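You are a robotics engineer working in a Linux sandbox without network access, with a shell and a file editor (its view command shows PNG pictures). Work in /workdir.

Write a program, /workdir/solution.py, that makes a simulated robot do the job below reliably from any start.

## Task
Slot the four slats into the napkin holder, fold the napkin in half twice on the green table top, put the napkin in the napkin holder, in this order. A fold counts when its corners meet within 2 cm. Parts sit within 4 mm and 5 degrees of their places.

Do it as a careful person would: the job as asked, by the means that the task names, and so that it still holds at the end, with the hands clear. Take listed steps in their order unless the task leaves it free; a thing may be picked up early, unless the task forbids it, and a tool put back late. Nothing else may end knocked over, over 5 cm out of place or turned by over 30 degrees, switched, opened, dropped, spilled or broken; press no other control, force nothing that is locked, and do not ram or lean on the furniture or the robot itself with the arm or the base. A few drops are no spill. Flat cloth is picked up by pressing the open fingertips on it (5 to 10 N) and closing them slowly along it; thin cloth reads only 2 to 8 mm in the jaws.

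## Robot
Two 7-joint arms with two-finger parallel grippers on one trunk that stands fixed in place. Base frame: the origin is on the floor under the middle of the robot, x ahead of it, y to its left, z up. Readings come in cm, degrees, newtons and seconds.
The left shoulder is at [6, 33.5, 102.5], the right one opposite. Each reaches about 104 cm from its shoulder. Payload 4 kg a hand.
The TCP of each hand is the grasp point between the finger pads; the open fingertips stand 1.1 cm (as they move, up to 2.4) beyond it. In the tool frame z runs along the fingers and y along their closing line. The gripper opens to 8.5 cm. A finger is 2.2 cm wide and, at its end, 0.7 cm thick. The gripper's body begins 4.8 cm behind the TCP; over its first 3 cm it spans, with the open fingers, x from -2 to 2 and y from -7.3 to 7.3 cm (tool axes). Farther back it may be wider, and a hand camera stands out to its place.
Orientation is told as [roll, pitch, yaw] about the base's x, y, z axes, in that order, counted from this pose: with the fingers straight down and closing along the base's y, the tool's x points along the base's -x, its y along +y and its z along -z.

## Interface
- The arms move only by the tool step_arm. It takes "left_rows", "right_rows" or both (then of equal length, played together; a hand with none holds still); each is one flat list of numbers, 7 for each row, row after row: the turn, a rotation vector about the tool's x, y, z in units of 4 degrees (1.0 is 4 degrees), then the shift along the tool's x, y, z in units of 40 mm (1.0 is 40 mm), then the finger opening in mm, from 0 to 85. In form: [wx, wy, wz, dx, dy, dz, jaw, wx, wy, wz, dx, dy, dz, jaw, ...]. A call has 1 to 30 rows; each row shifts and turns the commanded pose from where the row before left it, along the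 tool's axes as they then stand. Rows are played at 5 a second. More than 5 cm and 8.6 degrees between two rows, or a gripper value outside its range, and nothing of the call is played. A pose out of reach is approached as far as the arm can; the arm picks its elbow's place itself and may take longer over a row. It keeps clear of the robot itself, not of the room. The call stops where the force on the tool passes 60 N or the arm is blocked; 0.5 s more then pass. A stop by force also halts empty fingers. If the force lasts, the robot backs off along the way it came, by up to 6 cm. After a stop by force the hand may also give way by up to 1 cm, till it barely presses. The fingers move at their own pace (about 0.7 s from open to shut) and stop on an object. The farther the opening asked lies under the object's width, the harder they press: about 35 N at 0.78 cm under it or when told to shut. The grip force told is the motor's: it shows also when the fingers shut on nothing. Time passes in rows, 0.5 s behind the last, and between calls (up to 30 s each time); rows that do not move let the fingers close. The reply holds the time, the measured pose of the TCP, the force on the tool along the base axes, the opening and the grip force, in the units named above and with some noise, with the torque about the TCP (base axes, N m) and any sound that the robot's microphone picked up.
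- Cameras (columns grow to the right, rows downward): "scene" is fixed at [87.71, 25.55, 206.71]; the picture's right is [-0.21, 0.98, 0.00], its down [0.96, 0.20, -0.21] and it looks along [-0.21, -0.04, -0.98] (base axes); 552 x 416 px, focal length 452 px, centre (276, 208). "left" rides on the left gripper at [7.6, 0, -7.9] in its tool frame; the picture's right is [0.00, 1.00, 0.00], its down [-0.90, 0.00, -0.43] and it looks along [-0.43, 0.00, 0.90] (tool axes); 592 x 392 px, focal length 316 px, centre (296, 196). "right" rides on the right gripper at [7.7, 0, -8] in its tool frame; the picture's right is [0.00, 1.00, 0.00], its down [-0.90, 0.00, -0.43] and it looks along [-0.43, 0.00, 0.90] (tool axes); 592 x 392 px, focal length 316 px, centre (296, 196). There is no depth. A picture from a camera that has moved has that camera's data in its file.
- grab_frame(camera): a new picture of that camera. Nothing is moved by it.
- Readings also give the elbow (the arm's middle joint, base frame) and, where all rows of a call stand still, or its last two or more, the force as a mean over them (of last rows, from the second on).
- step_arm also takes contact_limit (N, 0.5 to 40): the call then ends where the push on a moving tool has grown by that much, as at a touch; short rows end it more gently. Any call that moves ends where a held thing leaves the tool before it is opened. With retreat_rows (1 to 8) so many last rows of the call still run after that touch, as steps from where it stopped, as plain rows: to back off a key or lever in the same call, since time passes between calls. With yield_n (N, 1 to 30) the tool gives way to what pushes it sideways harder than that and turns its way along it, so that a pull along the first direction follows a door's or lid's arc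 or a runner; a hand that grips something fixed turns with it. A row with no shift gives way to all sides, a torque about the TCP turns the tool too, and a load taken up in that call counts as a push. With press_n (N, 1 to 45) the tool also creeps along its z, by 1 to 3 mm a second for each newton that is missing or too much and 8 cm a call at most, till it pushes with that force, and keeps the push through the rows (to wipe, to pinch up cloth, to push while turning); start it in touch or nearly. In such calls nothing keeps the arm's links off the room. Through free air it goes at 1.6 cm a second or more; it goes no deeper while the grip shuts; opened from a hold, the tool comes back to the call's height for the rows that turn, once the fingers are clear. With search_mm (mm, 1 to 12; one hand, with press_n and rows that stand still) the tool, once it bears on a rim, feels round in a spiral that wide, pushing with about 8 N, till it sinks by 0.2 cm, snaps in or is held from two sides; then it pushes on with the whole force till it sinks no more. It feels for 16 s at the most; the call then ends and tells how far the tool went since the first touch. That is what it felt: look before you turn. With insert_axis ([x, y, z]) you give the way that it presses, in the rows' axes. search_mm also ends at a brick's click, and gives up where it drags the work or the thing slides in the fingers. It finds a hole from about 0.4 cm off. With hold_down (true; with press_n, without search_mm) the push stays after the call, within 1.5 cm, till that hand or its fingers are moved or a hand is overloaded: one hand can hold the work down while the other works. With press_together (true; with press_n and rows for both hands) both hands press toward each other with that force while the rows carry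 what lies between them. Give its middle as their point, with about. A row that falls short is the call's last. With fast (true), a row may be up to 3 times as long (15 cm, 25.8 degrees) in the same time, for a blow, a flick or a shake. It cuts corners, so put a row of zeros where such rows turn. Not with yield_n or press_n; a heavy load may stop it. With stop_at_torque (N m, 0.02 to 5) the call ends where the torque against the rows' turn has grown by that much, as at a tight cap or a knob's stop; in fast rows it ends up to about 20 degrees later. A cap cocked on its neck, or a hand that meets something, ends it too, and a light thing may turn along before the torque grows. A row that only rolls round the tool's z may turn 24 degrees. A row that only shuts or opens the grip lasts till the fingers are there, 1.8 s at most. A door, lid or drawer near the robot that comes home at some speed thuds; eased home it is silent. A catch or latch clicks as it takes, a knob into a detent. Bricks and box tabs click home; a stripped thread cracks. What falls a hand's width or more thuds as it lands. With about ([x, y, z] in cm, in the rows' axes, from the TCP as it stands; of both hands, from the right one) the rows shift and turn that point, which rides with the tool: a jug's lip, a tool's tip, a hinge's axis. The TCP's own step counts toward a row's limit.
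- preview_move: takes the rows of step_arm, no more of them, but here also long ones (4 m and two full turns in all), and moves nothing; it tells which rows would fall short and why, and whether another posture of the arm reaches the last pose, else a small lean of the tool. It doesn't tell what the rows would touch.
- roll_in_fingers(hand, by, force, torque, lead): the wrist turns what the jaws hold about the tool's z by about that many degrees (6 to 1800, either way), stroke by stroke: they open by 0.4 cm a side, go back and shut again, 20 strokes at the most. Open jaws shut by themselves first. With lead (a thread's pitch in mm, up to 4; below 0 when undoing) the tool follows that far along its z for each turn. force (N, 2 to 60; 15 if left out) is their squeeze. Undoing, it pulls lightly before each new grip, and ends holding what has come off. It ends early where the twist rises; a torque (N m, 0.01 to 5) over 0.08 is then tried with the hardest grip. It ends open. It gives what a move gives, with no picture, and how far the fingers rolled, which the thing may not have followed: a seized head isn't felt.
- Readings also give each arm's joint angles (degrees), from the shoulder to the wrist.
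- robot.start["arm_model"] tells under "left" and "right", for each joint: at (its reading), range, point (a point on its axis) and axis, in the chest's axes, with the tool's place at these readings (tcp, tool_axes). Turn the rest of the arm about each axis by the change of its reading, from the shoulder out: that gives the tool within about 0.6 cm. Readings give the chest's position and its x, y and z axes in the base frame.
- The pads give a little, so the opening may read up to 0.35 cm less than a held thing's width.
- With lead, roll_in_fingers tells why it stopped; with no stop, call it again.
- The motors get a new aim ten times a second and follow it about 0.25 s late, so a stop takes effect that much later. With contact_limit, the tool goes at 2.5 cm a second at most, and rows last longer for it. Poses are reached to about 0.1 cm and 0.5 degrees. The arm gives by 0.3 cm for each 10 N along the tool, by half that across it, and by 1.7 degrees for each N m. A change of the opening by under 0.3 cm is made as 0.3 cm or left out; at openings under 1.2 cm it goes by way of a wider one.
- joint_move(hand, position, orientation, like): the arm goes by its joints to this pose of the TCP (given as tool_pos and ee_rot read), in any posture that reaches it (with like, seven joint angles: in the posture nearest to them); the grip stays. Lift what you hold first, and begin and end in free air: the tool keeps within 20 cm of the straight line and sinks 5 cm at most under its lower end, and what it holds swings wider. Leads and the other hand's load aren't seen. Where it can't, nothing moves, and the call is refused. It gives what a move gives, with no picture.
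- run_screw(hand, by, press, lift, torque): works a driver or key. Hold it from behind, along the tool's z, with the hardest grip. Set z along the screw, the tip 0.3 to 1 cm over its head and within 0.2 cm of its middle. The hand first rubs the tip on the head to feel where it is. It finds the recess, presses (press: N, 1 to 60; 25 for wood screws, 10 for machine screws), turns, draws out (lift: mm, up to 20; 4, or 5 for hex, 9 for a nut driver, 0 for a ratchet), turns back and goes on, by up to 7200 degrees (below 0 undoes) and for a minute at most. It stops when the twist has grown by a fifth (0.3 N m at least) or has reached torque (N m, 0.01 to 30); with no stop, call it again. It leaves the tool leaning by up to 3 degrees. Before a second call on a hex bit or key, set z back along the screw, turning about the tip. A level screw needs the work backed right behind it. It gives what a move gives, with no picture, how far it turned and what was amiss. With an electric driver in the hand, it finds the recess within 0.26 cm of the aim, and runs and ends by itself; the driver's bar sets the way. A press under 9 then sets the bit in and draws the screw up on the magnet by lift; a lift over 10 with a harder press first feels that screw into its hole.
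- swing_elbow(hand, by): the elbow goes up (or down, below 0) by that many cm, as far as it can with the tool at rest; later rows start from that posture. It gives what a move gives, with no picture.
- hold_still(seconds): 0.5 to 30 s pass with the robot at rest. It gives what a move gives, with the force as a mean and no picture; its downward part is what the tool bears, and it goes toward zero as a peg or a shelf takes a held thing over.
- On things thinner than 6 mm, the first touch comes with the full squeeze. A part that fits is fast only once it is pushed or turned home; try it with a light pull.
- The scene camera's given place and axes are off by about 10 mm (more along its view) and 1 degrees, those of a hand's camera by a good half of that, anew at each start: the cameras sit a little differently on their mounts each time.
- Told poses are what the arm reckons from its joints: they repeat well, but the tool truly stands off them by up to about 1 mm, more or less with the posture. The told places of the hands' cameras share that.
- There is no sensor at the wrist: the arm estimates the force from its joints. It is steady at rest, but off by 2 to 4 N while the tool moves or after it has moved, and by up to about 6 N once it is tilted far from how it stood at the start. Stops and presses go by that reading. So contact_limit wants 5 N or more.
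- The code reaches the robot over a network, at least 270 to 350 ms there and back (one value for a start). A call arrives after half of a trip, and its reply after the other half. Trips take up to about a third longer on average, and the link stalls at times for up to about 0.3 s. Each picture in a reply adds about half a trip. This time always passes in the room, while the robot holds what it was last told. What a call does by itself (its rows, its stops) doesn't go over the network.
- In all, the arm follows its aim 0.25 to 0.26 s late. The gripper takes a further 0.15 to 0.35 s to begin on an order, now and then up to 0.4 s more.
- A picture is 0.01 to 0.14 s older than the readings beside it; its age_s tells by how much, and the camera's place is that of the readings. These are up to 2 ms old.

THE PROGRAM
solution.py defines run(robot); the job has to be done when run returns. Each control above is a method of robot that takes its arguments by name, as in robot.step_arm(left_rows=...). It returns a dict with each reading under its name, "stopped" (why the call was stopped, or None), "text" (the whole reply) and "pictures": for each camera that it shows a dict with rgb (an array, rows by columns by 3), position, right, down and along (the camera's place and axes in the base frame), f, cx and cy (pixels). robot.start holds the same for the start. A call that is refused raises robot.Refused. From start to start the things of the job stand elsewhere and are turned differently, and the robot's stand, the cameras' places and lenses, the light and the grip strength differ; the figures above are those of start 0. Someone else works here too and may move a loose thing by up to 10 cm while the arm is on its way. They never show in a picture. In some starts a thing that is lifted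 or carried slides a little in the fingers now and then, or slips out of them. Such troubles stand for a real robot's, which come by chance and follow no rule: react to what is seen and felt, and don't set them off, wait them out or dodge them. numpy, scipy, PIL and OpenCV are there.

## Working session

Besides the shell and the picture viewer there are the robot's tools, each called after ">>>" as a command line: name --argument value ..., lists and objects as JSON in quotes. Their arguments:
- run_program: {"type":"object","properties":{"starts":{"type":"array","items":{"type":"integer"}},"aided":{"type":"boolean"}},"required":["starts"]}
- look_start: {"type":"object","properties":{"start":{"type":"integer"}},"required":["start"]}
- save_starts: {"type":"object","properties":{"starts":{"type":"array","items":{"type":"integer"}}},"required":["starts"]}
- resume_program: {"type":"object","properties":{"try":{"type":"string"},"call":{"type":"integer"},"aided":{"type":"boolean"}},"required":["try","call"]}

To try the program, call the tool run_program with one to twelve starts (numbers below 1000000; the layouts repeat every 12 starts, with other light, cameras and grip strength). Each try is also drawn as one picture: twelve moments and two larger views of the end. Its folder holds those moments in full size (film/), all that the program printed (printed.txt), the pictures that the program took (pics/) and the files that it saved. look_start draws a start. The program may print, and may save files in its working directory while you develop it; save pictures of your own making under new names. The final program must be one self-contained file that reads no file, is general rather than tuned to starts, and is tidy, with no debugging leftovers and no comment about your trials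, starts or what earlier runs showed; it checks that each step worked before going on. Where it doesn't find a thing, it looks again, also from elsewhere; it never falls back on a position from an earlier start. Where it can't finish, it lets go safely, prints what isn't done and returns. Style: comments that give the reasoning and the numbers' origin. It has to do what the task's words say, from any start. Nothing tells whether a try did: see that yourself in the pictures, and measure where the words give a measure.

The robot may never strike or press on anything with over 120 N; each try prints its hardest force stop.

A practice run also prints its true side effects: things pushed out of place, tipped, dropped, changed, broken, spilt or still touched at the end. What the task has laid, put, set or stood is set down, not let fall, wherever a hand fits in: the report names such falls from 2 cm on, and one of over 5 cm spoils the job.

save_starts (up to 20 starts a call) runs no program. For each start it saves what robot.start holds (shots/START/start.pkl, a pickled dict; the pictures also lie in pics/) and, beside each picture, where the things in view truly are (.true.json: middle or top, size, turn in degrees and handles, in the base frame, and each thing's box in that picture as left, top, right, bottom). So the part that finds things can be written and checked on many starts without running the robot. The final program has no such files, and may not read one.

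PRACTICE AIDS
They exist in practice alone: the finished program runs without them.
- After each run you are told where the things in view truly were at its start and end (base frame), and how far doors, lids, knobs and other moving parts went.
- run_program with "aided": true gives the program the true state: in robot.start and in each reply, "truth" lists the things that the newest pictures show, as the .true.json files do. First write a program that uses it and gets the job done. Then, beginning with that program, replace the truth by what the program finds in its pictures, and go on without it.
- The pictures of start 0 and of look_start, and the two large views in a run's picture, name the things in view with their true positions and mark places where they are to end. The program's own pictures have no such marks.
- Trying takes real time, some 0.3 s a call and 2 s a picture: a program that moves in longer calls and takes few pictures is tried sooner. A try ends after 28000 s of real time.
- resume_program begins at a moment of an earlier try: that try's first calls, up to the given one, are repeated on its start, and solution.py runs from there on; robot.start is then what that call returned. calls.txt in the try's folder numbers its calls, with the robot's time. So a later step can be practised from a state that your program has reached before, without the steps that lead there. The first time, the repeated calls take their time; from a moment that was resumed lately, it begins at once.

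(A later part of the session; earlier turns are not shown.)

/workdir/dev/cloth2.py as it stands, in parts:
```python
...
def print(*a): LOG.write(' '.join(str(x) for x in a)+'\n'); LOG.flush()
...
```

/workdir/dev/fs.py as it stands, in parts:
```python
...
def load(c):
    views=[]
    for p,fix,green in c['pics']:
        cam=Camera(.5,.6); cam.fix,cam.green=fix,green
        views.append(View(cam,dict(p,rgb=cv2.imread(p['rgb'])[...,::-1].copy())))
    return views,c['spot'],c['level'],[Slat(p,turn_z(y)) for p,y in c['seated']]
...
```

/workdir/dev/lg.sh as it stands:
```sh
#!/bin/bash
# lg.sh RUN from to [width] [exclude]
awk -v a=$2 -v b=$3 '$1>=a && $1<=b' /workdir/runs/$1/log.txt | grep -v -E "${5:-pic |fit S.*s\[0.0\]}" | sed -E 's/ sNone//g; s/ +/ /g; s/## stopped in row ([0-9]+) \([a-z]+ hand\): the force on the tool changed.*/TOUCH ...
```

View /workdir/z.png

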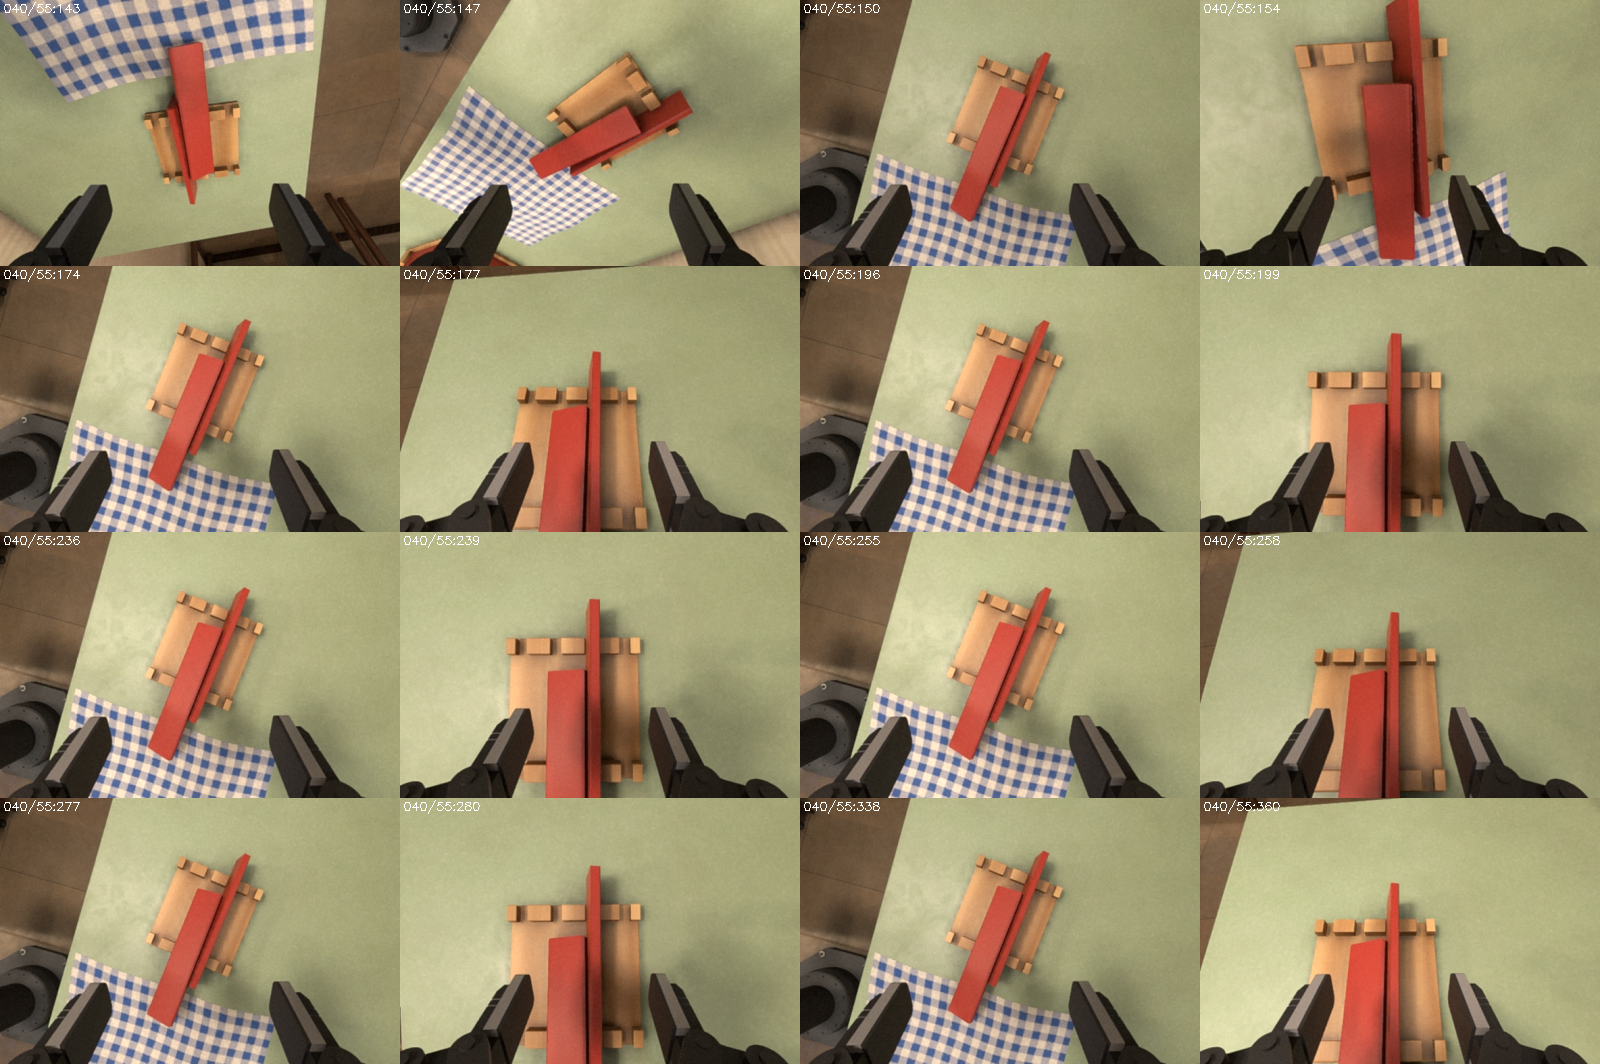

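```bash
cd /workdir; grep -h -E 'left the tool' runs/0*/log.txt | grep -E 'w(0\.|1\.|3\.|4\.)' | sed -E 's/ +/ /g' | grep -v -E 'press_n' | awk '{print}' | sed -E 's/F\[[^]]*\]//; s/j\[[^]]*\]//; s/## stopped in row ([0-9]+).*/row \1/' | cut -c1-120 | awk '{k=$5; if(!(k in s)){s[k]=1; print}}' | grep -v ' r\[.* l\[' | head -70; echo; grep -h -A0 'fit H' runs/03[7-9]*/log.txt runs/040*/log.txt | awk '{print}' | grep -E '^ *[0-9]+ +[0-9.]+       +fit H' | grep -o 's\[[0-9.]*\]' | sort | uniq -c | head -30
```

```text
 54 129.2 mv 28 l[75.57,-5.45,85.41][-69,9,-27]  w0.0  row 28
 97 221.3 mv 22 l[68.32,6.68,83.8][108,-1,-1]  w0.0  row 1
 54 127.5 mv 29 l[66.95,29.55,87.84][0,15,2]  w0.0  row 13
 54 128.5 mv 29 l[67.7,26.73,87.93][-5,15,-1]  w0.0  row 14
 55 131.5 mv 21 l[73.63,13.67,85.76][-37,20,-13]  w0.0  row 16
 144 292.2 mv 19 l[67.31,44.1,85.94][82,2,25]  w0.0  row 7
 110 244.3 mv 4 l[62.52,58.14,85.08][92,-1,30]  w0.0  row 4
 53 127.0 mv 5 l[59.98,56.58,87.21][54,19,26]  w0.0  row 5
 78 182.7 mv 29 l[70.43,19.81,90.42][-17,13,-5]  w0.0  row 17
 146 339.4 mv 28 l[69.53,31.09,90.36][8,14,5]  w0.0  row 11
 113 237.0 mv 30 l[74.42,20.97,94.71][5,2,-5]  w0.0  row 24
 83 186.4 mv 24 l[65.65,20.63,89.6][43,14,14]  w0.0  row 13
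 54 123.2 mv 29 l[60.16,55.96,88.17][53,19,26]  w0.0  row 1
 54 124.7 mv 7 l[79.74,-2.66,88.08][-59,14,-25]  w0.0  row 7
 82 184.9 mv 5 l[62.52,58.07,86.26][92,-1,30]  w0.0  row 5
 106 236.2 mv 5 l[62.64,58.73,85.46][92,-1,30]  w0.0  row 4
 173 418.0 mv 30 l[63.25,25.4,96.55][-10,14,0]  w0.0  row 19
 311 731.0 mv 6 l[68.07,13.21,84.8][10,29,5]  w0.0  row 5
 52 121.2 mv 5 l[57.11,52.95,88.16][107,-9,28]  w0.0  row 5
 187 444.9 mv 5 r[66.59,-9.65,85.26][-98,0,0]  w0.0  row 5
 321 748.2 mv 30 l[63.84,29.92,92.31][32,-5,6]  w0.0  row 16
 377 863.9 mv 5 l[66.69,55.94,88.16][107,-9,29]  w0.0  row 5
 401 912.9 mv 5 l[66.71,55.93,88.12][106,-8,29]  w0.0  row 5
 270 584.8 mv 5 l[69.61,57.18,88.04][62,14,27]  w0.0  row 5
 126 299.2 mv 30 l[65.85,11.16,90.89][-72,-6,-13]  w0.0  row 29
 195 467.8 mv 30 l[71.45,18.23,89.25][4,12,-39]  w1.33  ## heard: thud row 28

      1 s[0.46]
      1 s[0.51]
      1 s[0.78]
      1 s[0.82]
      1 s[0.83]
      1 s[0.87]
      1 s[0.91]
      1 s[0.92]
      1 s[0.93]
      2 s[0.94]
      3 s[0.95]
      1 s[0.96]
      1 s[0.98]
      9 s[1.0]
```

```bash
cd /workdir; cat dev/fs_make.py dev/fs.py dev/lib.py dev/rs.py dev/build.sh dev/ed.py; dev/lg.sh 040_start55 151 157 200 'xx' | cut -c1-200
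```

```text
"""collects the find_slats cases of runs into dev/fs.pkl: fs_make.py GLOB..."""
exec(open('/workdir/dev/lib.py').read())
import os
cases=pickle.load(open('/workdir/dev/fs.pkl','rb')) if os.path.exists('/workdir/dev/fs.pkl') else {}
for g in sys.argv[1:]:
  for d in sorted(glob.glob(f'/workdir/runs/{g}')):
    d=d.split('/')[-1]
    if not logged(d,'> find_slats'): continue
    try: r,b=calibrated(d)
    except BaseException as e: print(d,'no replay',repr(e)); continue
    n=0
    for i,l in logged(d,'> find_slats'):
        js=[j for j in r.picno if j<=i][-3:]
        T=[t for t in r.R[js[-1]][2].get('truth') or [] if t['name']=='side slat']
        if not T: continue
        spot=np.array(json.loads(re.search(r'\] (\[[^\]]*\])',l)[1]))
        seated=[(json.loads(m[1]),float(m[2])) for m in re.finditer(r'S(\[[^\]]*\]) y(-?[\d.]+)',l)]
        pics=[]
        for j in js:
            c,p=r.picture(j); p=dict(p,rgb=r.files[r.picno[j]]); pics.append((p,b.cameras[c].fix,b.cameras[c].green))
        cases[d,i]=dict(pics=pics,spot=spot,level=b.level,seated=seated,truth=[(t['centre'],t['yaw'],t['tilt']) for t in T]); n+=1
    print(d,n,flush=True)
pickle.dump(cases,open('/workdir/dev/fs.pkl','wb')); print(len(cases))
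"""checks find_slats on dev/fs.pkl: fs.py [regex] [-v]"""
exec(open('/workdir/dev/lib.py').read())
cases=pickle.load(open('/workdir/dev/fs.pkl','rb'))
def load(c):
    views=[]
    for p,fix,green in c['pics']:
        cam=Camera(.5,.6); cam.fix,cam.green=fix,green
        views.append(View(cam,dict(p,rgb=cv2.imread(p['rgb'])[...,::-1].copy())))
    return views,c['spot'],c['level'],[Slat(p,turn_z(y)) for p,y in c['seated']]
def one(k):
    c=cases[k]; a=load(c); t=time.process_time(); S=find_slats(*a); t=time.process_time()-t
    T=[x for x in c['truth'] if apart(x[0],c["spot"])<17 and all(apart(x[0],s.place)>1.5 for s in a[3])]
    out=[]; used=set(); bad=False
    for s in S:
        tilt=math.degrees(math.acos(min(1,abs(s.axes[2,2]))))
        e=[(np.linalg.norm(s.place-x[0]),abs(wrap(azimuth_of(s.axes[:,0])-x[1],180)),abs(tilt-min(x[2],180-x[2])),i) for i,x in enumerate(T)]
        e=min(e) if e else (9,9,9,-1); ok=e[0]<0.6 and e[1]<3 and e[2]<10
        if ok: used.add(e[3])
        bad|=not ok
        out.append(f"{'ok ' if ok else 'BAD'} d{e[0]:.2f} y{e[1]:.1f} t{tilt:.0f}/{e[2]:.0f} s{s.support.round(2)}")
    miss=[T[i] for i in range(len(T)) if i not in used]
    return k,bad,miss,out,t,len(T)
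if __name__=='__main__':
    import multiprocessing as mp
    keys=[k for k in cases if re.search(sys.argv[1] if len(sys.argv)>1 else '',f'{k[0]}:{k[1]}')]
    nb=nm=nt=0; ts=[]
    with mp.Pool(2) as P:
        for k,bad,miss,out,t,n in P.imap(one,keys):
            nb+=bad; nm+=len(miss); nt+=n; ts.append(t)
            if bad or miss or '-v' in sys.argv: print(k,' | '.join(out),'MISS' if miss else '',miss or '',flush=True)
    print(len(keys),'cases; with a wrong slat',nb,'; missed',nm,'of',nt,'; cpu mean %.1f max %.1f'%(np.mean(ts),max(ts)))
import sys,time,json,glob,pickle; sys.path.insert(0,'/workdir/dev')
from sh import *
for f in sorted(glob.glob('/workdir/src/[a-y]_*.py')): exec(compile(open(f).read(),f,'exec'))
np.set_printoptions(precision=2,suppress=True,linewidth=200)
def paint(v):
    im=np.zeros(v.rgb.shape,np.uint8)+128
    for m,c in ((v.green,(0,160,0)),(v.wood,(230,200,120)),(v.red,(255,0,0)),(v.blue,(0,0,255)),(v.dark,(0,0,0))): im[m]=c
    return im
def pic(path):
    p=json.load(open(path[:-4]+'.json')); p['rgb']=cv2.imread(path)[...,::-1].copy(); return p
def draw(im,v,th,c=(255,255,0)):
    for px in th.outline(v)[1]: im[int(round(px[1])),int(round(px[0]))]=c
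def rec(d):
    f=open(f'/workdir/runs/{d}/rec.pkl','rb'); out=[]
    while True:
        try: out.append(pickle.load(f))
        except EOFError: return out
class Replay:
    """Feeds a run's recorded replies back in (whatever is asked), as long as the kinds of calls agree."""
    class Refused(Exception): pass
    class End(BaseException): pass
    def __init__(s,d,stop=10**9):
        s.d=d; s.R=rec(d); s.i=0; s.stop=stop; s.start=s.R[0][2]
        for p in s.start['pictures'].values(): p['rgb']=cv2.imdecode(p['rgb'],1)
        s.files=[f for f in sorted(glob.glob(f'/workdir/runs/{d}/pics/*.png'),key=lambda f:int(f.split('/')[-1].split('_')[0])) if not f.split('/')[-1].startswith('000')]
        s.picno={i:k for k,i in enumerate(i for i,r in enumerate(s.R) if r[0]=='grab_frame')}
    def picture(s,i):
        (c,p),=s.R[i][2]['pictures'].items(); f=s.files[s.picno[i]]; assert c in f,(i,c,f)
        return c,dict(p,rgb=cv2.imread(f)[...,::-1].copy())
    def view(s,i,cams): c,p=s.picture(i); return View(cams[c],p)
    def __getattr__(s,name):
        def g(**k):
            s.i+=1
            if s.i>s.stop or s.i>=len(s.R) or s.R[s.i][0]!=name: raise s.End(s.i,name)
            r=dict(s.R[s.i][2])
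            if name=='grab_frame': r['pictures']=dict([s.picture(s.i)])
            return r
        return g
def calibrated(d):
    r=Replay(d); b=Bench(r); b.calibrate(); return r,b
def logged(d,pat): return [(int(l.split()[0]),l) for l in open(f'/workdir/runs/{d}/log.txt') if re.search(pat,l)]
def last_views(r,b,i,n): return [r.view(j,b.cameras) for j in [j for j in r.picno if j<=i][-n:]]
"""rs.py 'parts' : resume test; parts = [((dx left, dx right), still, [(opening, ahead, up[, lean change])...]), ...]"""
import sys
open('/workdir/solution.py','w').write(open('/workdir/src/a_head.py').read()+f'''
PARTS={sys.argv[1]}
def run(robot):
    arms=Arms(robot); arms.jaw=dict(left=0.0,right=0.0)
    arms.settle()
    P={{h:arms.pose(h) for h in HANDS}}; tip={{h:p+a[:,2]*tip_reach(0) for h,(p,a) in P.items()}}
    ahead=unit(azimuth_of(P['left'][1][:,1])); ahead=ahead*np.sign(ahead[0]); left=np.cross(UP,ahead)
    def show(r):
        N=np.array([x['own_corners'] for x in r['truth'] if x['name']=='napkin'][0]); d=N-tip['left']
        print('x',(d@ahead).round(1),'y',(d@left).round(1),'z',N[:,2],'gap %.1f'%max(np.linalg.norm(a-b) for a in N for b in N),r['stopped'] or '')
    for dx,still,part in PARTS:
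        def pose(h,o,x,z,l=0):
            a=turn_by(-left*l)@P[h][1]
            return tip[h]+ahead*(x+dx[h=='right']-still*o/2)+UP*z-a[:,2]*tip_reach(o),a,o
        arms.follow({{h:[pose(h,*s) for s in part] for h in HANDS}}); show(arms.reading)
        robot.grab_frame(camera='right'); robot.grab_frame(camera='left')
''')
#!/bin/bash
# build.sh [dev extra files...] : no args = final
cd /workdir; cat src/[a-y]_*.py > solution.py
for f in "$@"; do cat dev/$f.py >> solution.py; done
python -c "
import sys; sys.path.insert(0,'dev'); import mock; mock.names('solution.py'); compile(open('solution.py').read(),'s','exec')"; wc -l solution.py
def sub(f,a,b):
    f='/workdir/src/'+f; s=open(f).read(); assert s.count(a)==1,(f,a,s.count(a)); open(f,'w').write(s.replace(a,b))
def between(f,a,b,new):
    f='/workdir/src/'+f; s=open(f).read(); assert s.count(a)==1,(a,s.count(a)); i=s.index(a); j=s.index(b,i); open(f,'w').write(s[:i]+new+s[j:])
A,B,C,D,E,Y='a_head.py b_vision.py c_bench.py d_slats.py e_napkin.py y_run.py'.split()
 151 342.6 pic scene na[74.6,-11.7,76.1]75.0/0 si[77.4,-1.7,77.0]-15.0/0 si[67.3,47.8,76.7]-98.0/66 si[70.3,53.7,76.6]-97.0/10 si[64.6,-9.0,77.0]75.0/0 N[[51.0,43.2,74.1],[50.3,11.0,74.1],[82.6,9.6,74
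 151 342.6 > turn_up left G[5.5, 2.01, 0.0][0.0, 0.0, -90.0] S[67.35, 47.61, 77.13] y81.5 p9.5 r70.3 5.60 [S[82.57, 5.45, 76.06] y170.0 p0.0 r0.0, S[82.57, 5.45, 76.06] y-10.0 p-0.0 r-0.0, S[85.07, 5.
 151 342.6 > take left G[5.5, 2.01, 0.0][0.0, 0.0, -90.0] S[67.35, 47.61, 77.13] y81.5 p9.5 r70.3 5.60
 151 342.6 > close_on left G[5.5, 2.01, 0.0][0.0, 0.0, -90.0] S[67.35, 47.61, 77.13] y81.5 p9.5 r70.3 5.60 [0.40, 0.20, 0.15, 1, 1, 1]
 152 352.1 mv 8 l[65.15,52.22,85.98][80,21,6] F[1.0,1.1,-0.5] w6.53 j[-43,36,-27]
 154 353.4 pic left na[74.6,-11.7,76.1]75.0/0 si[77.4,-1.7,77.0]-15.0/0 si[67.3,47.8,76.7]-98.0/66 si[70.3,53.7,76.6]-97.0/10 si[64.6,-9.0,77.0]75.0/0 N[[51.0,43.2,74.1],[50.3,11.0,74.1],[82.6,9.6,74.
 154 353.4 fit S[67.16, 47.79, 77.18] y82.6 p8.8 r70.1 s[0.6] d [0.16, 0.1, -0.19]
 155 355.5 mv 4 l[65.8,52.57,83.31][81,21,6] F[-0.6,1.0,-0.7] w5.6 j[-46,33,-26]
 156 357.8 mv 5 l[67.16,53.06,79.9][81,21,6] F[-1.1,0.8,-0.7] w5.6 j[-48,31,-24] contact_limit=9
 157 360.0 mv 3 l[67.16,52.97,79.91][81,21,6] F[-0.8,0.9,-0.8] w0.0 j[-48,30,-24]
 157 360.0 !! Mishap the slat is not in the fingers [handle:1018, turn_up:1190, take:1073, close_on:1060]
 157 360.0 > let_go
```

```bash
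cd /workdir; export OMP_NUM_THREADS=1 OPENBLAS_NUM_THREADS=1; cp -r src dev/src_040; time python3 dev/fs_make.py '040_*' 2>&1 | tail -14; python3 - <<'E'
import pickle,collections
c=pickle.load(open('/workdir/dev/fs.pkl','rb'))
# thin out repeats: same run, same truth -> keep at most 3
seen=collections.Counter(); out={}
for k,v in c.items():
    key=(k[0],tuple(sorted((round(t[0][0]),round(t[0][1]),round(t[2]/8)) for t in v['truth'])),tuple(v['spot'][:2].round(-1)))
    seen[key]+=1
    if seen[key]<=3: out[k]=v
pickle.dump(out,open('/workdir/dev/fs.pkl','wb')); print(len(c),len(out),collections.Counter(k[0][:3] for k in out))
E
```

```text
040_start37 7
040_start48 30
040_start50 6
040_start51 10
040_start52 7
040_start53 6
040_start54 106
040_start55 17
040_start56 30
040_start57 19
040_start58 9
040_start59 31
503
503 355 Counter({'040': 132, '038': 70, '029': 64, '030': 61, '020': 28})
real	0m37.473s
user	0m36.459s
sys	0m0.616s
```

```bash
cd /workdir; export OMP_NUM_THREADS=1 OPENBLAS_NUM_THREADS=1; python3 dev/fs_make.py '039_*' >/dev/null 2>&1; python3 - <<'E'
import pickle,collections
c=pickle.load(open('/workdir/dev/fs.pkl','rb'))
seen=collections.Counter(); out={}
for k,v in c.items():
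    key=(k[0],tuple(sorted((round(t[0][0]),round(t[0][1]),round(t[2]/8)) for t in v['truth'])),tuple(v['spot'][:2].round(-1)))
    seen[key]+=1
    if seen[key]<=3: out[k]=v
pickle.dump(out,open('/workdir/dev/fs.pkl','wb')); print(len(c),len(out),collections.Counter(k[0][:3] for k in out))
E
time python3 dev/fs.py > /tmp/fs_old.txt; cut -c1-260 /tmp/fs_old.txt | sed 's/_start/\//' | awk 'NR<=75'; tail -1 /tmp/fs_old.txt
```

```text
467 454 Counter({'040': 132, '039': 99, '038': 70, '029': 64, '030': 61, '020': 28})
('020/24', 70) ok  d0.28 y0.1 t0/0 s[0.6  0.66 1.  ] MISS [([68.3, 50.7, 76.6], -126.0, 0)]
('029/24', 71)  MISS [([63.5, 17.2, 74.6], 163.0, 88)]
('029/24', 110)  MISS [([63.5, 17.2, 74.6], 163.0, 88)]
('029/24', 149)  MISS [([63.5, 17.2, 74.6], 163.0, 88)]
('029/24', 188)  MISS [([63.5, 17.2, 74.6], 163.0, 88)]
('029/24', 200)  MISS [([63.5, 17.2, 74.6], 163.0, 88)]
('029/24', 211)  MISS [([63.5, 17.2, 74.6], 163.0, 88)]
('040/37', 130) BAD d2.96 y0.1 t90/2 s[0.44 0.21 0.67] | ok  d0.17 y0.3 t0/0 s[0.36 0.62 0.86] MISS [([60.5, 51.1, 76.0], -117.0, 88)]
('040/48', 72) BAD d0.75 y0.4 t0/0 s[0.38 0.36 0.52] | BAD d1.81 y3.2 t35/4 s[0.3  0.15 0.32] | ok  d0.37 y0.6 t1/1 s[0.28 0.53 0.52] MISS [([61.5, 49.1, 77.6], -125.0, 39), ([62.9, 54.7, 76.6], -126.0, 0), ([65.8, 52.6, 76.6], -126.0, 9)]
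('040/48', 92) BAD d2.02 y1.7 t45/6 s[0.46 0.18 0.43] | ok  d0.33 y0.5 t0/0 s[0.8  0.55 0.59] | BAD d3.13 y0.6 t1/38 s[0.35 0.28 0.42] MISS [([61.5, 49.1, 77.6], -125.0, 39), ([62.9, 54.7, 76.6], -126.0, 0), ([65.8, 52.6, 76.6], -126.0, 9)]
('040/51', 70) BAD d3.17 y0.2 t64/2 s[0.34 0.42 0.43] | ok  d0.13 y0.1 t2/2 s[0.39 0.19 1.  ] | ok  d0.22 y0.1 t0/0 s[0.47 0.56 0.62] MISS [([61.1, 54.1, 76.5], -124.0, 114), ([67.3, 59.4, 76.6], -123.0, 10)]
('040/51', 93) BAD d2.51 y0.1 t61/5 s[0.45 0.46 0.45] | BAD d0.46 y0.2 t14/14 s[0.87 0.57 0.98] | ok  d0.23 y0.1 t0/0 s[0.92 0.28 1.  ] MISS [([61.1, 54.1, 76.5], -124.0, 114), ([67.3, 59.4, 76.6], -123.0, 10), ([72.8, 55.8, 76.6], -123.0, 0)]
('040/51', 118) BAD d1.37 y0.0 t64/2 s[0.48 0.5  0.5 ] | BAD d3.68 y0.3 t2/2 s[0.52 0.38 0.72] | ok  d0.10 y0.1 t90/0 s[0.96 0.62 1.  ] | BAD d1.48 y3.9 t37/29 s[0.42 0.16 0.24] MISS [([61.1, 54.1, 76.5], -124.0, 114), ([67.3, 59.4, 76.6], -123.0, 10), ([
('040/51', 186) BAD d0.96 y0.2 t50/16 s[0.4  0.53 0.39] | ok  d0.47 y0.7 t3/7 s[0.28 0.53 0.17] | ok  d0.08 y0.1 t90/0 s[0.94 0.68 0.96] MISS [([61.1, 54.1, 76.5], -124.0, 114)]
('040/54', 100) ok  d0.41 y0.7 t0/0 s[0.79 0.59 0.88] | ok  d0.20 y0.5 t0/0 s[0.83 0.51 0.93] MISS [([63.8, 44.1, 77.4], -84.0, 8)]
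('040/54', 125) BAD d1.62 y0.3 t90/6 s[0.78 0.42 0.75] | ok  d0.22 y0.6 t0/0 s[0.63 0.98 0.92] MISS [([61.7, 44.2, 75.9], -112.0, 84), ([67.3, 37.0, 74.5], -95.0, 90)]
('040/54', 162)  MISS [([67.1, 16.3, 74.5], 2.0, 91)]
('040/54', 172)  MISS [([67.3, 37.0, 74.5], -95.0, 90), ([68.7, 56.3, 76.6], -70.0, 0)]
('040/54', 184)  MISS [([67.1, 16.3, 74.5], 2.0, 91)]
('040/54', 194) ok  d0.35 y0.8 t0/0 s[0.88 0.59 0.93] MISS [([67.3, 37.0, 74.5], -95.0, 90)]
('040/54', 223)  MISS [([67.1, 16.3, 74.5], 2.0, 91)]
('040/54', 276)  MISS [([67.1, 16.3, 74.5], 2.0, 91)]
('040/54', 288)  MISS [([67.1, 16.3, 74.5], 2.0, 91)]
('040/54', 301)  MISS [([67.1, 16.3, 74.5], 2.0, 91)]
('040/54', 319)  MISS [([67.1, 16.3, 74.5], 2.0, 91)]
('040/54', 437)  MISS [([67.1, 16.3, 74.5], 2.0, 91)]
('040/54', 496)  MISS [([67.1, 16.3, 74.5], 2.0, 91)]
('040/55', 120) BAD d0.40 y0.0 t90/24 s[0.5  0.55 0.46] | ok  d0.37 y0.2 t0/0 s[0.8  0.57 1.  ] | ok  d0.45 y0.3 t0/10 s[0.44 0.24 0.56] MISS [([67.4, 47.8, 76.7], -98.0, 66)]
('040/55', 150) ok  d0.37 y0.2 t0/10 s[0.47 0.53 0.5 ] | BAD d0.32 y0.1 t90/24 s[0.55 0.52 0.59] MISS [([67.3, 47.8, 76.7], -98.0, 66)]
('040/55', 174) ok  d0.10 y0.0 t61/5 s[0.64 0.64 0.69] | BAD d1.88 y0.0 t90/24 s[0.38 0.32 0.33] MISS [([70.3, 53.6, 76.6], -97.0, 10)]
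('040/55', 196) BAD d1.08 y0.5 t90/23 s[0.5  0.48 0.49] | ok  d0.37 y0.6 t1/9 s[0.49 0.52 0.5 ] MISS [([67.3, 47.9, 76.7], -96.0, 67)]
('040/57', 125) ok  d0.28 y0.0 t0/0 s[0.48 0.7  0.97] MISS [([66.0, 45.0, 76.0], -75.0, 68), ([64.6, 59.1, 76.6], -74.0, 10)]
('040/57', 148) ok  d0.44 y0.2 t0/0 s[0.55 0.52 0.98] | BAD d0.64 y0.1 t90/22 s[0.67 0.69 0.42] MISS [([66.0, 45.0, 76.0], -75.0, 68), ([64.6, 59.1, 76.6], -74.0, 10)]
('040/57', 178) BAD d0.33 y0.0 t90/23 s[0.81 0.71 0.5 ] MISS [([66.0, 44.9, 76.0], -75.0, 67), ([64.5, 59.1, 76.6], -74.0, 10)]
('040/57', 207) ok  d0.09 y0.2 t90/0 s[0.82 0.86 0.97] MISS [([64.1, 38.3, 74.5], -64.0, 90)]
('040/58', 100) BAD d1.33 y0.4 t90/0 s[0.59 0.59 0.76] | ok  d0.11 y0.6 t1/1 s[0.57 0.57 0.83] MISS [([65.3, 42.8, 74.5], -141.0, 90), ([69.5, 56.9, 76.6], -117.0, 0)]
('040/58', 225) ok  d0.08 y0.4 t90/0 s[1.   0.88 0.86] MISS [([69.5, 56.9, 76.6], -117.0, 0)]
('040/59', 96) ok  d0.35 y0.1 t0/0 s[0.68 0.69 0.76] | ok  d0.16 y0.1 t55/7 s[0.79 0.78 0.83] | ok  d0.33 y0.0 t0/0 s[0.63 0.61 0.99] MISS [([62.7, 57.9, 76.6], -88.0, 10)]
('040/59', 151) BAD d4.87 y0.1 t57/5 s[0.49 0.52 0.47] | ok  d0.26 y0.2 t0/0 s[0.82 0.72 0.92] MISS [([60.9, 45.5, 76.2], -87.0, 62), ([62.7, 57.9, 76.6], -88.0, 10)]
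('040/59', 180) BAD d2.90 y0.4 t90/28 s[0.57 0.52 0.46] MISS [([60.9, 45.5, 76.2], -87.0, 62), ([62.7, 57.9, 76.6], -88.0, 10)]
('040/59', 201) ok  d0.12 y0.1 t59/3 s[0.78 0.68 0.67] MISS [([62.7, 57.9, 76.6], -88.0, 10)]
('040/59', 222) ok  d0.10 y0.2 t64/4 s[0.79 0.68 0.59] MISS [([61.8, 58.0, 76.6], -92.0, 10)]
('040/59', 243)  MISS [([60.1, 45.7, 76.1], -90.0, 69), ([62.4, 58.1, 76.6], -89.0, 10)]
('040/59', 255) BAD d0.26 y0.2 t90/21 s[0.79 0.68 0.78] MISS [([60.1, 45.7, 76.1], -90.0, 69), ([62.4, 58.1, 76.6], -89.0, 10)]
('040/59', 285) BAD d5.79 y2.8 t1/1 s[0.46 0.38 0.46] MISS [([66.6, 16.3, 76.1], -150.0, 0), ([77.7, 21.7, 76.1], -150.0, 0)]
('040/59', 306) BAD d5.80 y3.3 t0/0 s[0.4  0.39 0.4 ] MISS [([66.6, 16.3, 76.1], -150.0, 0), ([77.7, 21.7, 76.1], -150.0, 0)]
('040/59', 326) BAD d5.33 y3.4 t0/0 s[0.36 0.42 0.36] MISS [([66.6, 16.3, 76.1], -150.0, 0), ([77.7, 21.7, 76.1], -150.0, 0)]
('039/38', 70) ok  d0.07 y0.2 t64/3 s[0.57 0.47 0.64] | ok  d0.23 y0.1 t0/0 s[0.56 0.55 0.57] | ok  d0.09 y0.0 t2/2 s[0.45 0.17 0.99] | BAD d1.12 y0.1 t10/0 s[0.14 0.18 0.57] MISS [([66.7, 56.2, 76.6], -122.0, 10)]
('039/38', 95) ok  d0.34 y0.3 t0/10 s[0.48 0.21 0.51] | ok  d0.12 y0.3 t90/0 s[0.61 0.55 0.61] | BAD d0.43 y0.5 t14/14 s[0.88 0.57 0.97] | BAD d0.52 y4.0 t61/5 s[0.33 0.14 0.29] MISS [([65.0, 51.2, 76.7], -122.0, 66), ([72.3, 52.7, 76.6], -122.0, 0)]
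('039/39', 70) BAD d2.25 y0.2 t1/1 s[0.34 0.23 0.78] | BAD d2.85 y0.6 t0/0 s[0.48 0.33 0.47] | ok  d0.10 y0.3 t90/0 s[1.   0.98 0.96] MISS [([67.1, 59.5, 76.6], -123.0, 0), ([70.0, 57.6, 76.6], -123.0, 0), ([72.8, 55.8, 76.6], -122.0, 0)]
('039/39', 161) BAD d3.63 y0.6 t1/1 s[0.39 0.29 0.72] | ok  d0.11 y0.3 t90/0 s[0.98 0.94 0.97] MISS [([70.0, 57.6, 76.6], -123.0, 0), ([72.8, 55.8, 76.6], -122.0, 0)]
('039/39', 257) BAD d2.97 y0.5 t0/0 s[0.45 0.39 0.67] | ok  d0.10 y0.3 t90/0 s[1. 1. 1.] MISS [([72.8, 55.8, 76.6], -122.0, 0)]
('039/42', 193) BAD d2.67 y0.3 t90/1 s[0.67 0.62 0.66] | ok  d0.24 y0.3 t7/0 s[0.82 0.61 0.82] MISS [([63.4, 41.2, 75.6], -84.0, 89)]
('039/44', 128) BAD d1.25 y0.8 t90/0 s[0.75 0.56 0.78] MISS [([71.6, 39.1, 74.5], -123.0, 90), ([73.6, 52.7, 76.6], -113.0, 0)]
('039/46', 100) ok  d0.20 y0.3 t0/0 s[0.53 0.63 0.64] | BAD d1.60 y0.1 t90/0 s[0.42 0.57 0.75] MISS [([65.4, 41.1, 74.5], -136.0, 90), ([69.6, 56.9, 76.6], -117.0, 0)]
('039/46', 129) BAD d0.67 y0.1 t90/0 s[0.4  0.68 0.79] MISS [([65.4, 41.1, 74.5], -136.0, 90), ([69.6, 56.9, 76.6], -117.0, 0)]
454 cases; with a wrong slat 30 ; missed 85 of 936 ; cpu mean 2.0 max 8.0
454 cases; with a wrong slat 30 ; missed 85 of 936 ; cpu mean 2.0 max 8.0
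real	8m3.567s
user	15m55.620s
sys	0m2.727s
```

```bash
cd /workdir; grep -n "hidden" src/*.py | cut -c1-170; grep -n "filled_share\|\.support" src/[c-e]*.py | cut -c1-190; sed -n 1,140p src/e_napkin.py
```

```text
src/b_vision.py:252:def find_edges(view, thing, reach, hidden):
src/b_vision.py:256:    if hidden is not None:
src/b_vision.py:257:        clear = ~view.at(hidden, pixels - 3 * normals) & ~view.at(hidden, pixels + 3 * normals)
src/b_vision.py:278:def fit(thing, views, freedom, reaches=(12, 8, 5, 3, 2, 2), cameras=(), known=(), hidden=None):
src/b_vision.py:293:        matches = [find_edges(view, other or thing.moved(x), reach, hidden) for view, other in sights]
src/d_slats.py:297:        hidden = grow(view.cover([held]) | view.dark, 1)
src/d_slats.py:298:        holder = fit(bench.holder, [view], [0.12, 0.12, 0, 0, 0, 0.15], (4, 3, 2), hidden=hidden)
src/e_napkin.py:343:        if max(fit(bench.holder, [view], [0.3, 0.3, 0, 0, 0, 1], (4, 3, 2), hidden=grow(view.cloth | view.dark, 2))
src/c_bench.py:132:            if min(h.support[0] for h in singly + [seen]) > 0.4:
src/c_bench.py:162:            if holder.support[0] < 0.6:
src/c_bench.py:170:            self.seated = [k for k in range(4) if slats[k].support[0] > 0.38 and filled_share(slats[k], [view]) > 0.75]
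src/d_slats.py:231:        if slat.support[0] < 0.4 or filled_share(slat, [view]) < 0.85:
src/d_slats.py:293:        if (runs_on or held.support[0] < 0.25 or apart(held.place, expected.place) > 1
src/d_slats.py:299:        if holder.support[0] < 0.35:
src/e_napkin.py:129:            if self.rim.support is None or self.rim.support[0] < 0.5:
src/e_napkin.py:344:               .support[0] for view in views) < 0.35:


# ---------------------------------------------------------------- napkin

def key(x=0.0, y=0.0, z=0.0, lean=0.0, turn=0.0, opening=0.0):
    """A state of the hands at the napkin, or a change of one: a place in the rim's frame, the fingers' lean away from
    the robot, a turn about the vertical, and the opening."""
    return np.array([x, y, z, lean, turn, opening], float)


INWARD = np.array([key(y=-SIDE[hand]) for hand in HANDS])  # each hand 1 cm towards the other


def path(keys, pitch):
    """One key for each row, from the first (left out) through the others, at `pitch` cm or 5 x `pitch` degrees a row."""
    counts = [math.ceil(np.linalg.norm((b - a) * key(1, 1, 1, 0.2, 0.2), axis=-1).max() / pitch)
              for a, b in zip(keys, keys[1:])]
    return [k for a, b, count in zip(keys, keys[1:], counts) for k in np.linspace(a, b, count + 1)[1:]]


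def arc(start, end, bulge, count):
    """Keys on a parabola whose middle stands off the straight line by `bulge`."""
    return [start + (end - start) * t + bulge * 4 * t * (1 - t) for t in np.linspace(0, 1, count + 1)[1:]]


class Hem:
    """How the two hands hold an edge of the napkin that overhangs the table's rim.

    A pinch from above leaves a pleat and a loose corner, and may miss the lower layers. At the rim one finger gets
    under the edge, and the pads take all layers flat by their faces, a known way from the corners.
    The fingers lean 33 degrees away from the robot, as far as the elbows allow there. A hand's lean to the side only
    turns its pads in their own plane: it keeps the left wrist bent and clear of the right hand's camera, and it gives
    the right hand more reach."""
    LEAN = 33
    BITE = key(0.3, 0, 0.5, LEAN)  # where the fingertips meet: the lower one just clears the rim on its way there

    def __init__(self, napkin, side_leans, insets):
        self.y = napkin.corners[:2, 1].mean()
        self.bite = self.BITE + key(y=self.y)
        self.across = dict(zip(HANDS, napkin.corners[:2, 1] - self.y))
        self.flaps = np.array([key(self.BITE[0] - x) for x in napkin.corners[:2, 0]])  # the cloth behind the fingertips
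        self.flap = self.flaps[:, 0].mean()
        self.hanging = napkin.sides[0] - 0.8 - self.flap  # and before them; bulges and blur add 0.8 cm to an outline
        self.side_leans, self.insets = dict(zip(HANDS, side_leans)), dict(zip(HANDS, insets))

    def fingertips(self, hand, state):
        """The place and axes of this hand's fingertips when the key is that of the middle between both hands."""
        frame = turn_z(state[4]) @ turn_by([0, -state[3], 0])
        slant = abs(math.sin(math.radians(self.side_leans[hand])))
        # The pads, 1.1 cm to either side, keep off the very corner, which droops most and would be doubled over.
        across = self.across[hand] - SIDE[hand] * (self.insets[hand] + self.flap * slant)
        return (state[:3] + frame @ [0, across, 1.1 * slant],
                frame @ turn_by([self.side_leans[hand], 0, 0]) @ join_axes(90))

    def way_in(self):
        """Keys of the lower fingertips: down before the overhang, under it, and up to the bite as the jaws shut."""
        *before, under = (key(x, 0, z, opening=8) for x, z in ((-5, 3), (-4, -2.8), (-1.2, -2.8)))
        return [self.bite + k for k in [*before, *np.linspace(under, key(), 13)]]

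    def ready(self):
        """Above the way in, the hands 4 cm further apart each, to spare their cameras while they turn into place."""
        return self.bite + key(-7.5, 0, 7.5, opening=8) - 4 * INWARD


class Folding:
    """Folds the napkin twice and lays it in the holder, each step starting from what is seen.
    Places are in the rim's frame: x into the table, y to the left, z up from the table top."""

    def __init__(self, bench):
        self.bench, self.arms = bench, bench.arms
        # The table's outline in the scene picture takes in about 1 cm of its side; the first survey corrects the rest.
        self.rim = Rim(bench.table.world([1 - bench.table.boxes[0, 1, 0], 0, 0]), bench.table.axes)
        self.napkin = None  # its outline at the last survey
        self.obstacles = None  # the y of all else that stands on the table
        self.hem = None  # while the hands are at an edge
        self.side = None  # of the open napkin's outline
        self.folds = 0
        self.open_end = 0.0  # after the second fold, the direction of the side opposite its crease

    def run(self):
        for _ in range(7):
            try:
                spot = self.search()
                for _ in range(12):
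                    if apart(self.rim.world(spot), self.bench.holder.place) > 12:
                        spot = self.next_step(self.survey(spot))
                    elif self.lies_inside():
                        return
                raise GiveUp("the napkin does not do as it should")
            except Mishap as mishap:
                reason = mishap
                self.let_go()
        raise GiveUp(reason)

    def next_step(self, napkin):
        """Does what the outline calls for, and returns where that leaves the napkin."""
        if not self.folds:
            self.side = napkin.sides.max()
        halved = napkin.sides < 0.75 * self.side
        self.folds, self.obstacles = int(halved.sum()), self.find_obstacles()
        # The edge to be taken next has to face the robot: a short end of the strip, the open end of the packet.
        turn = -90 - napkin.turn if halved[0] else -napkin.turn
        if self.folds == 2:
            self.open_end = napkin.turn + 90 * round((self.open_end - napkin.turn) / 90)
            turn = wrap(225 - self.open_end) - 45
        if abs(turn) > 20 or napkin.corners[:, 0].min() < -0.8:
            return self.arrange(turn)
        # Layers that miss each other widen the outline; a corner that is turned over or a heap hollows it.
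        if np.abs(napkin.sides - np.where(halved, self.side / 2 + 0.4, self.side)).max() > 2.5 or napkin.fullness < 0.78:
            raise Mishap("the napkin does not lie flat and square")
        return (self.fold, self.fold_over, self.put_away)[self.folds]()

    # -- finding

    def search(self):
        """Roughly where the napkin is."""
        for view in self.bench.sweep():
            points = cloth_points(view, self.rim)
            if points is not None:
                return rectangle(points)[0]
        raise Mishap("the napkin is not to be seen")

    def survey(self, spot):
        """Measures the napkin from 48 cm, which takes it in whole. The camera stays 7 cm inside the rim, where the arm
        reaches that high, and aims 7 cm to the right, so that the fingers cover none of the cloth."""
        for _ in range(3):
            slant = self.rim.axes[:2, 0] * math.degrees(math.atan2(spot[0] - 7, 46))
            view = self.bench.look_at("left", self.rim.world(spot - [0, 7, 0]), 48, slant, 90)
            if self.rim.support is None or self.rim.support[0] < 0.5:
                self.rim = fit(self.rim, [view], [2, 0, 0, 0, 0, 2], (20, 10, 5, 3, 2))
            points = cloth_points(view, self.rim)
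            if points is None:
                break
            self.napkin = Outline(points)
            if apart(self.napkin.middle, spot) < 6:
                return self.napkin
            spot = self.napkin.middle
        raise Mishap("the napkin is not where it was")

    def check_unmoved(self):
```

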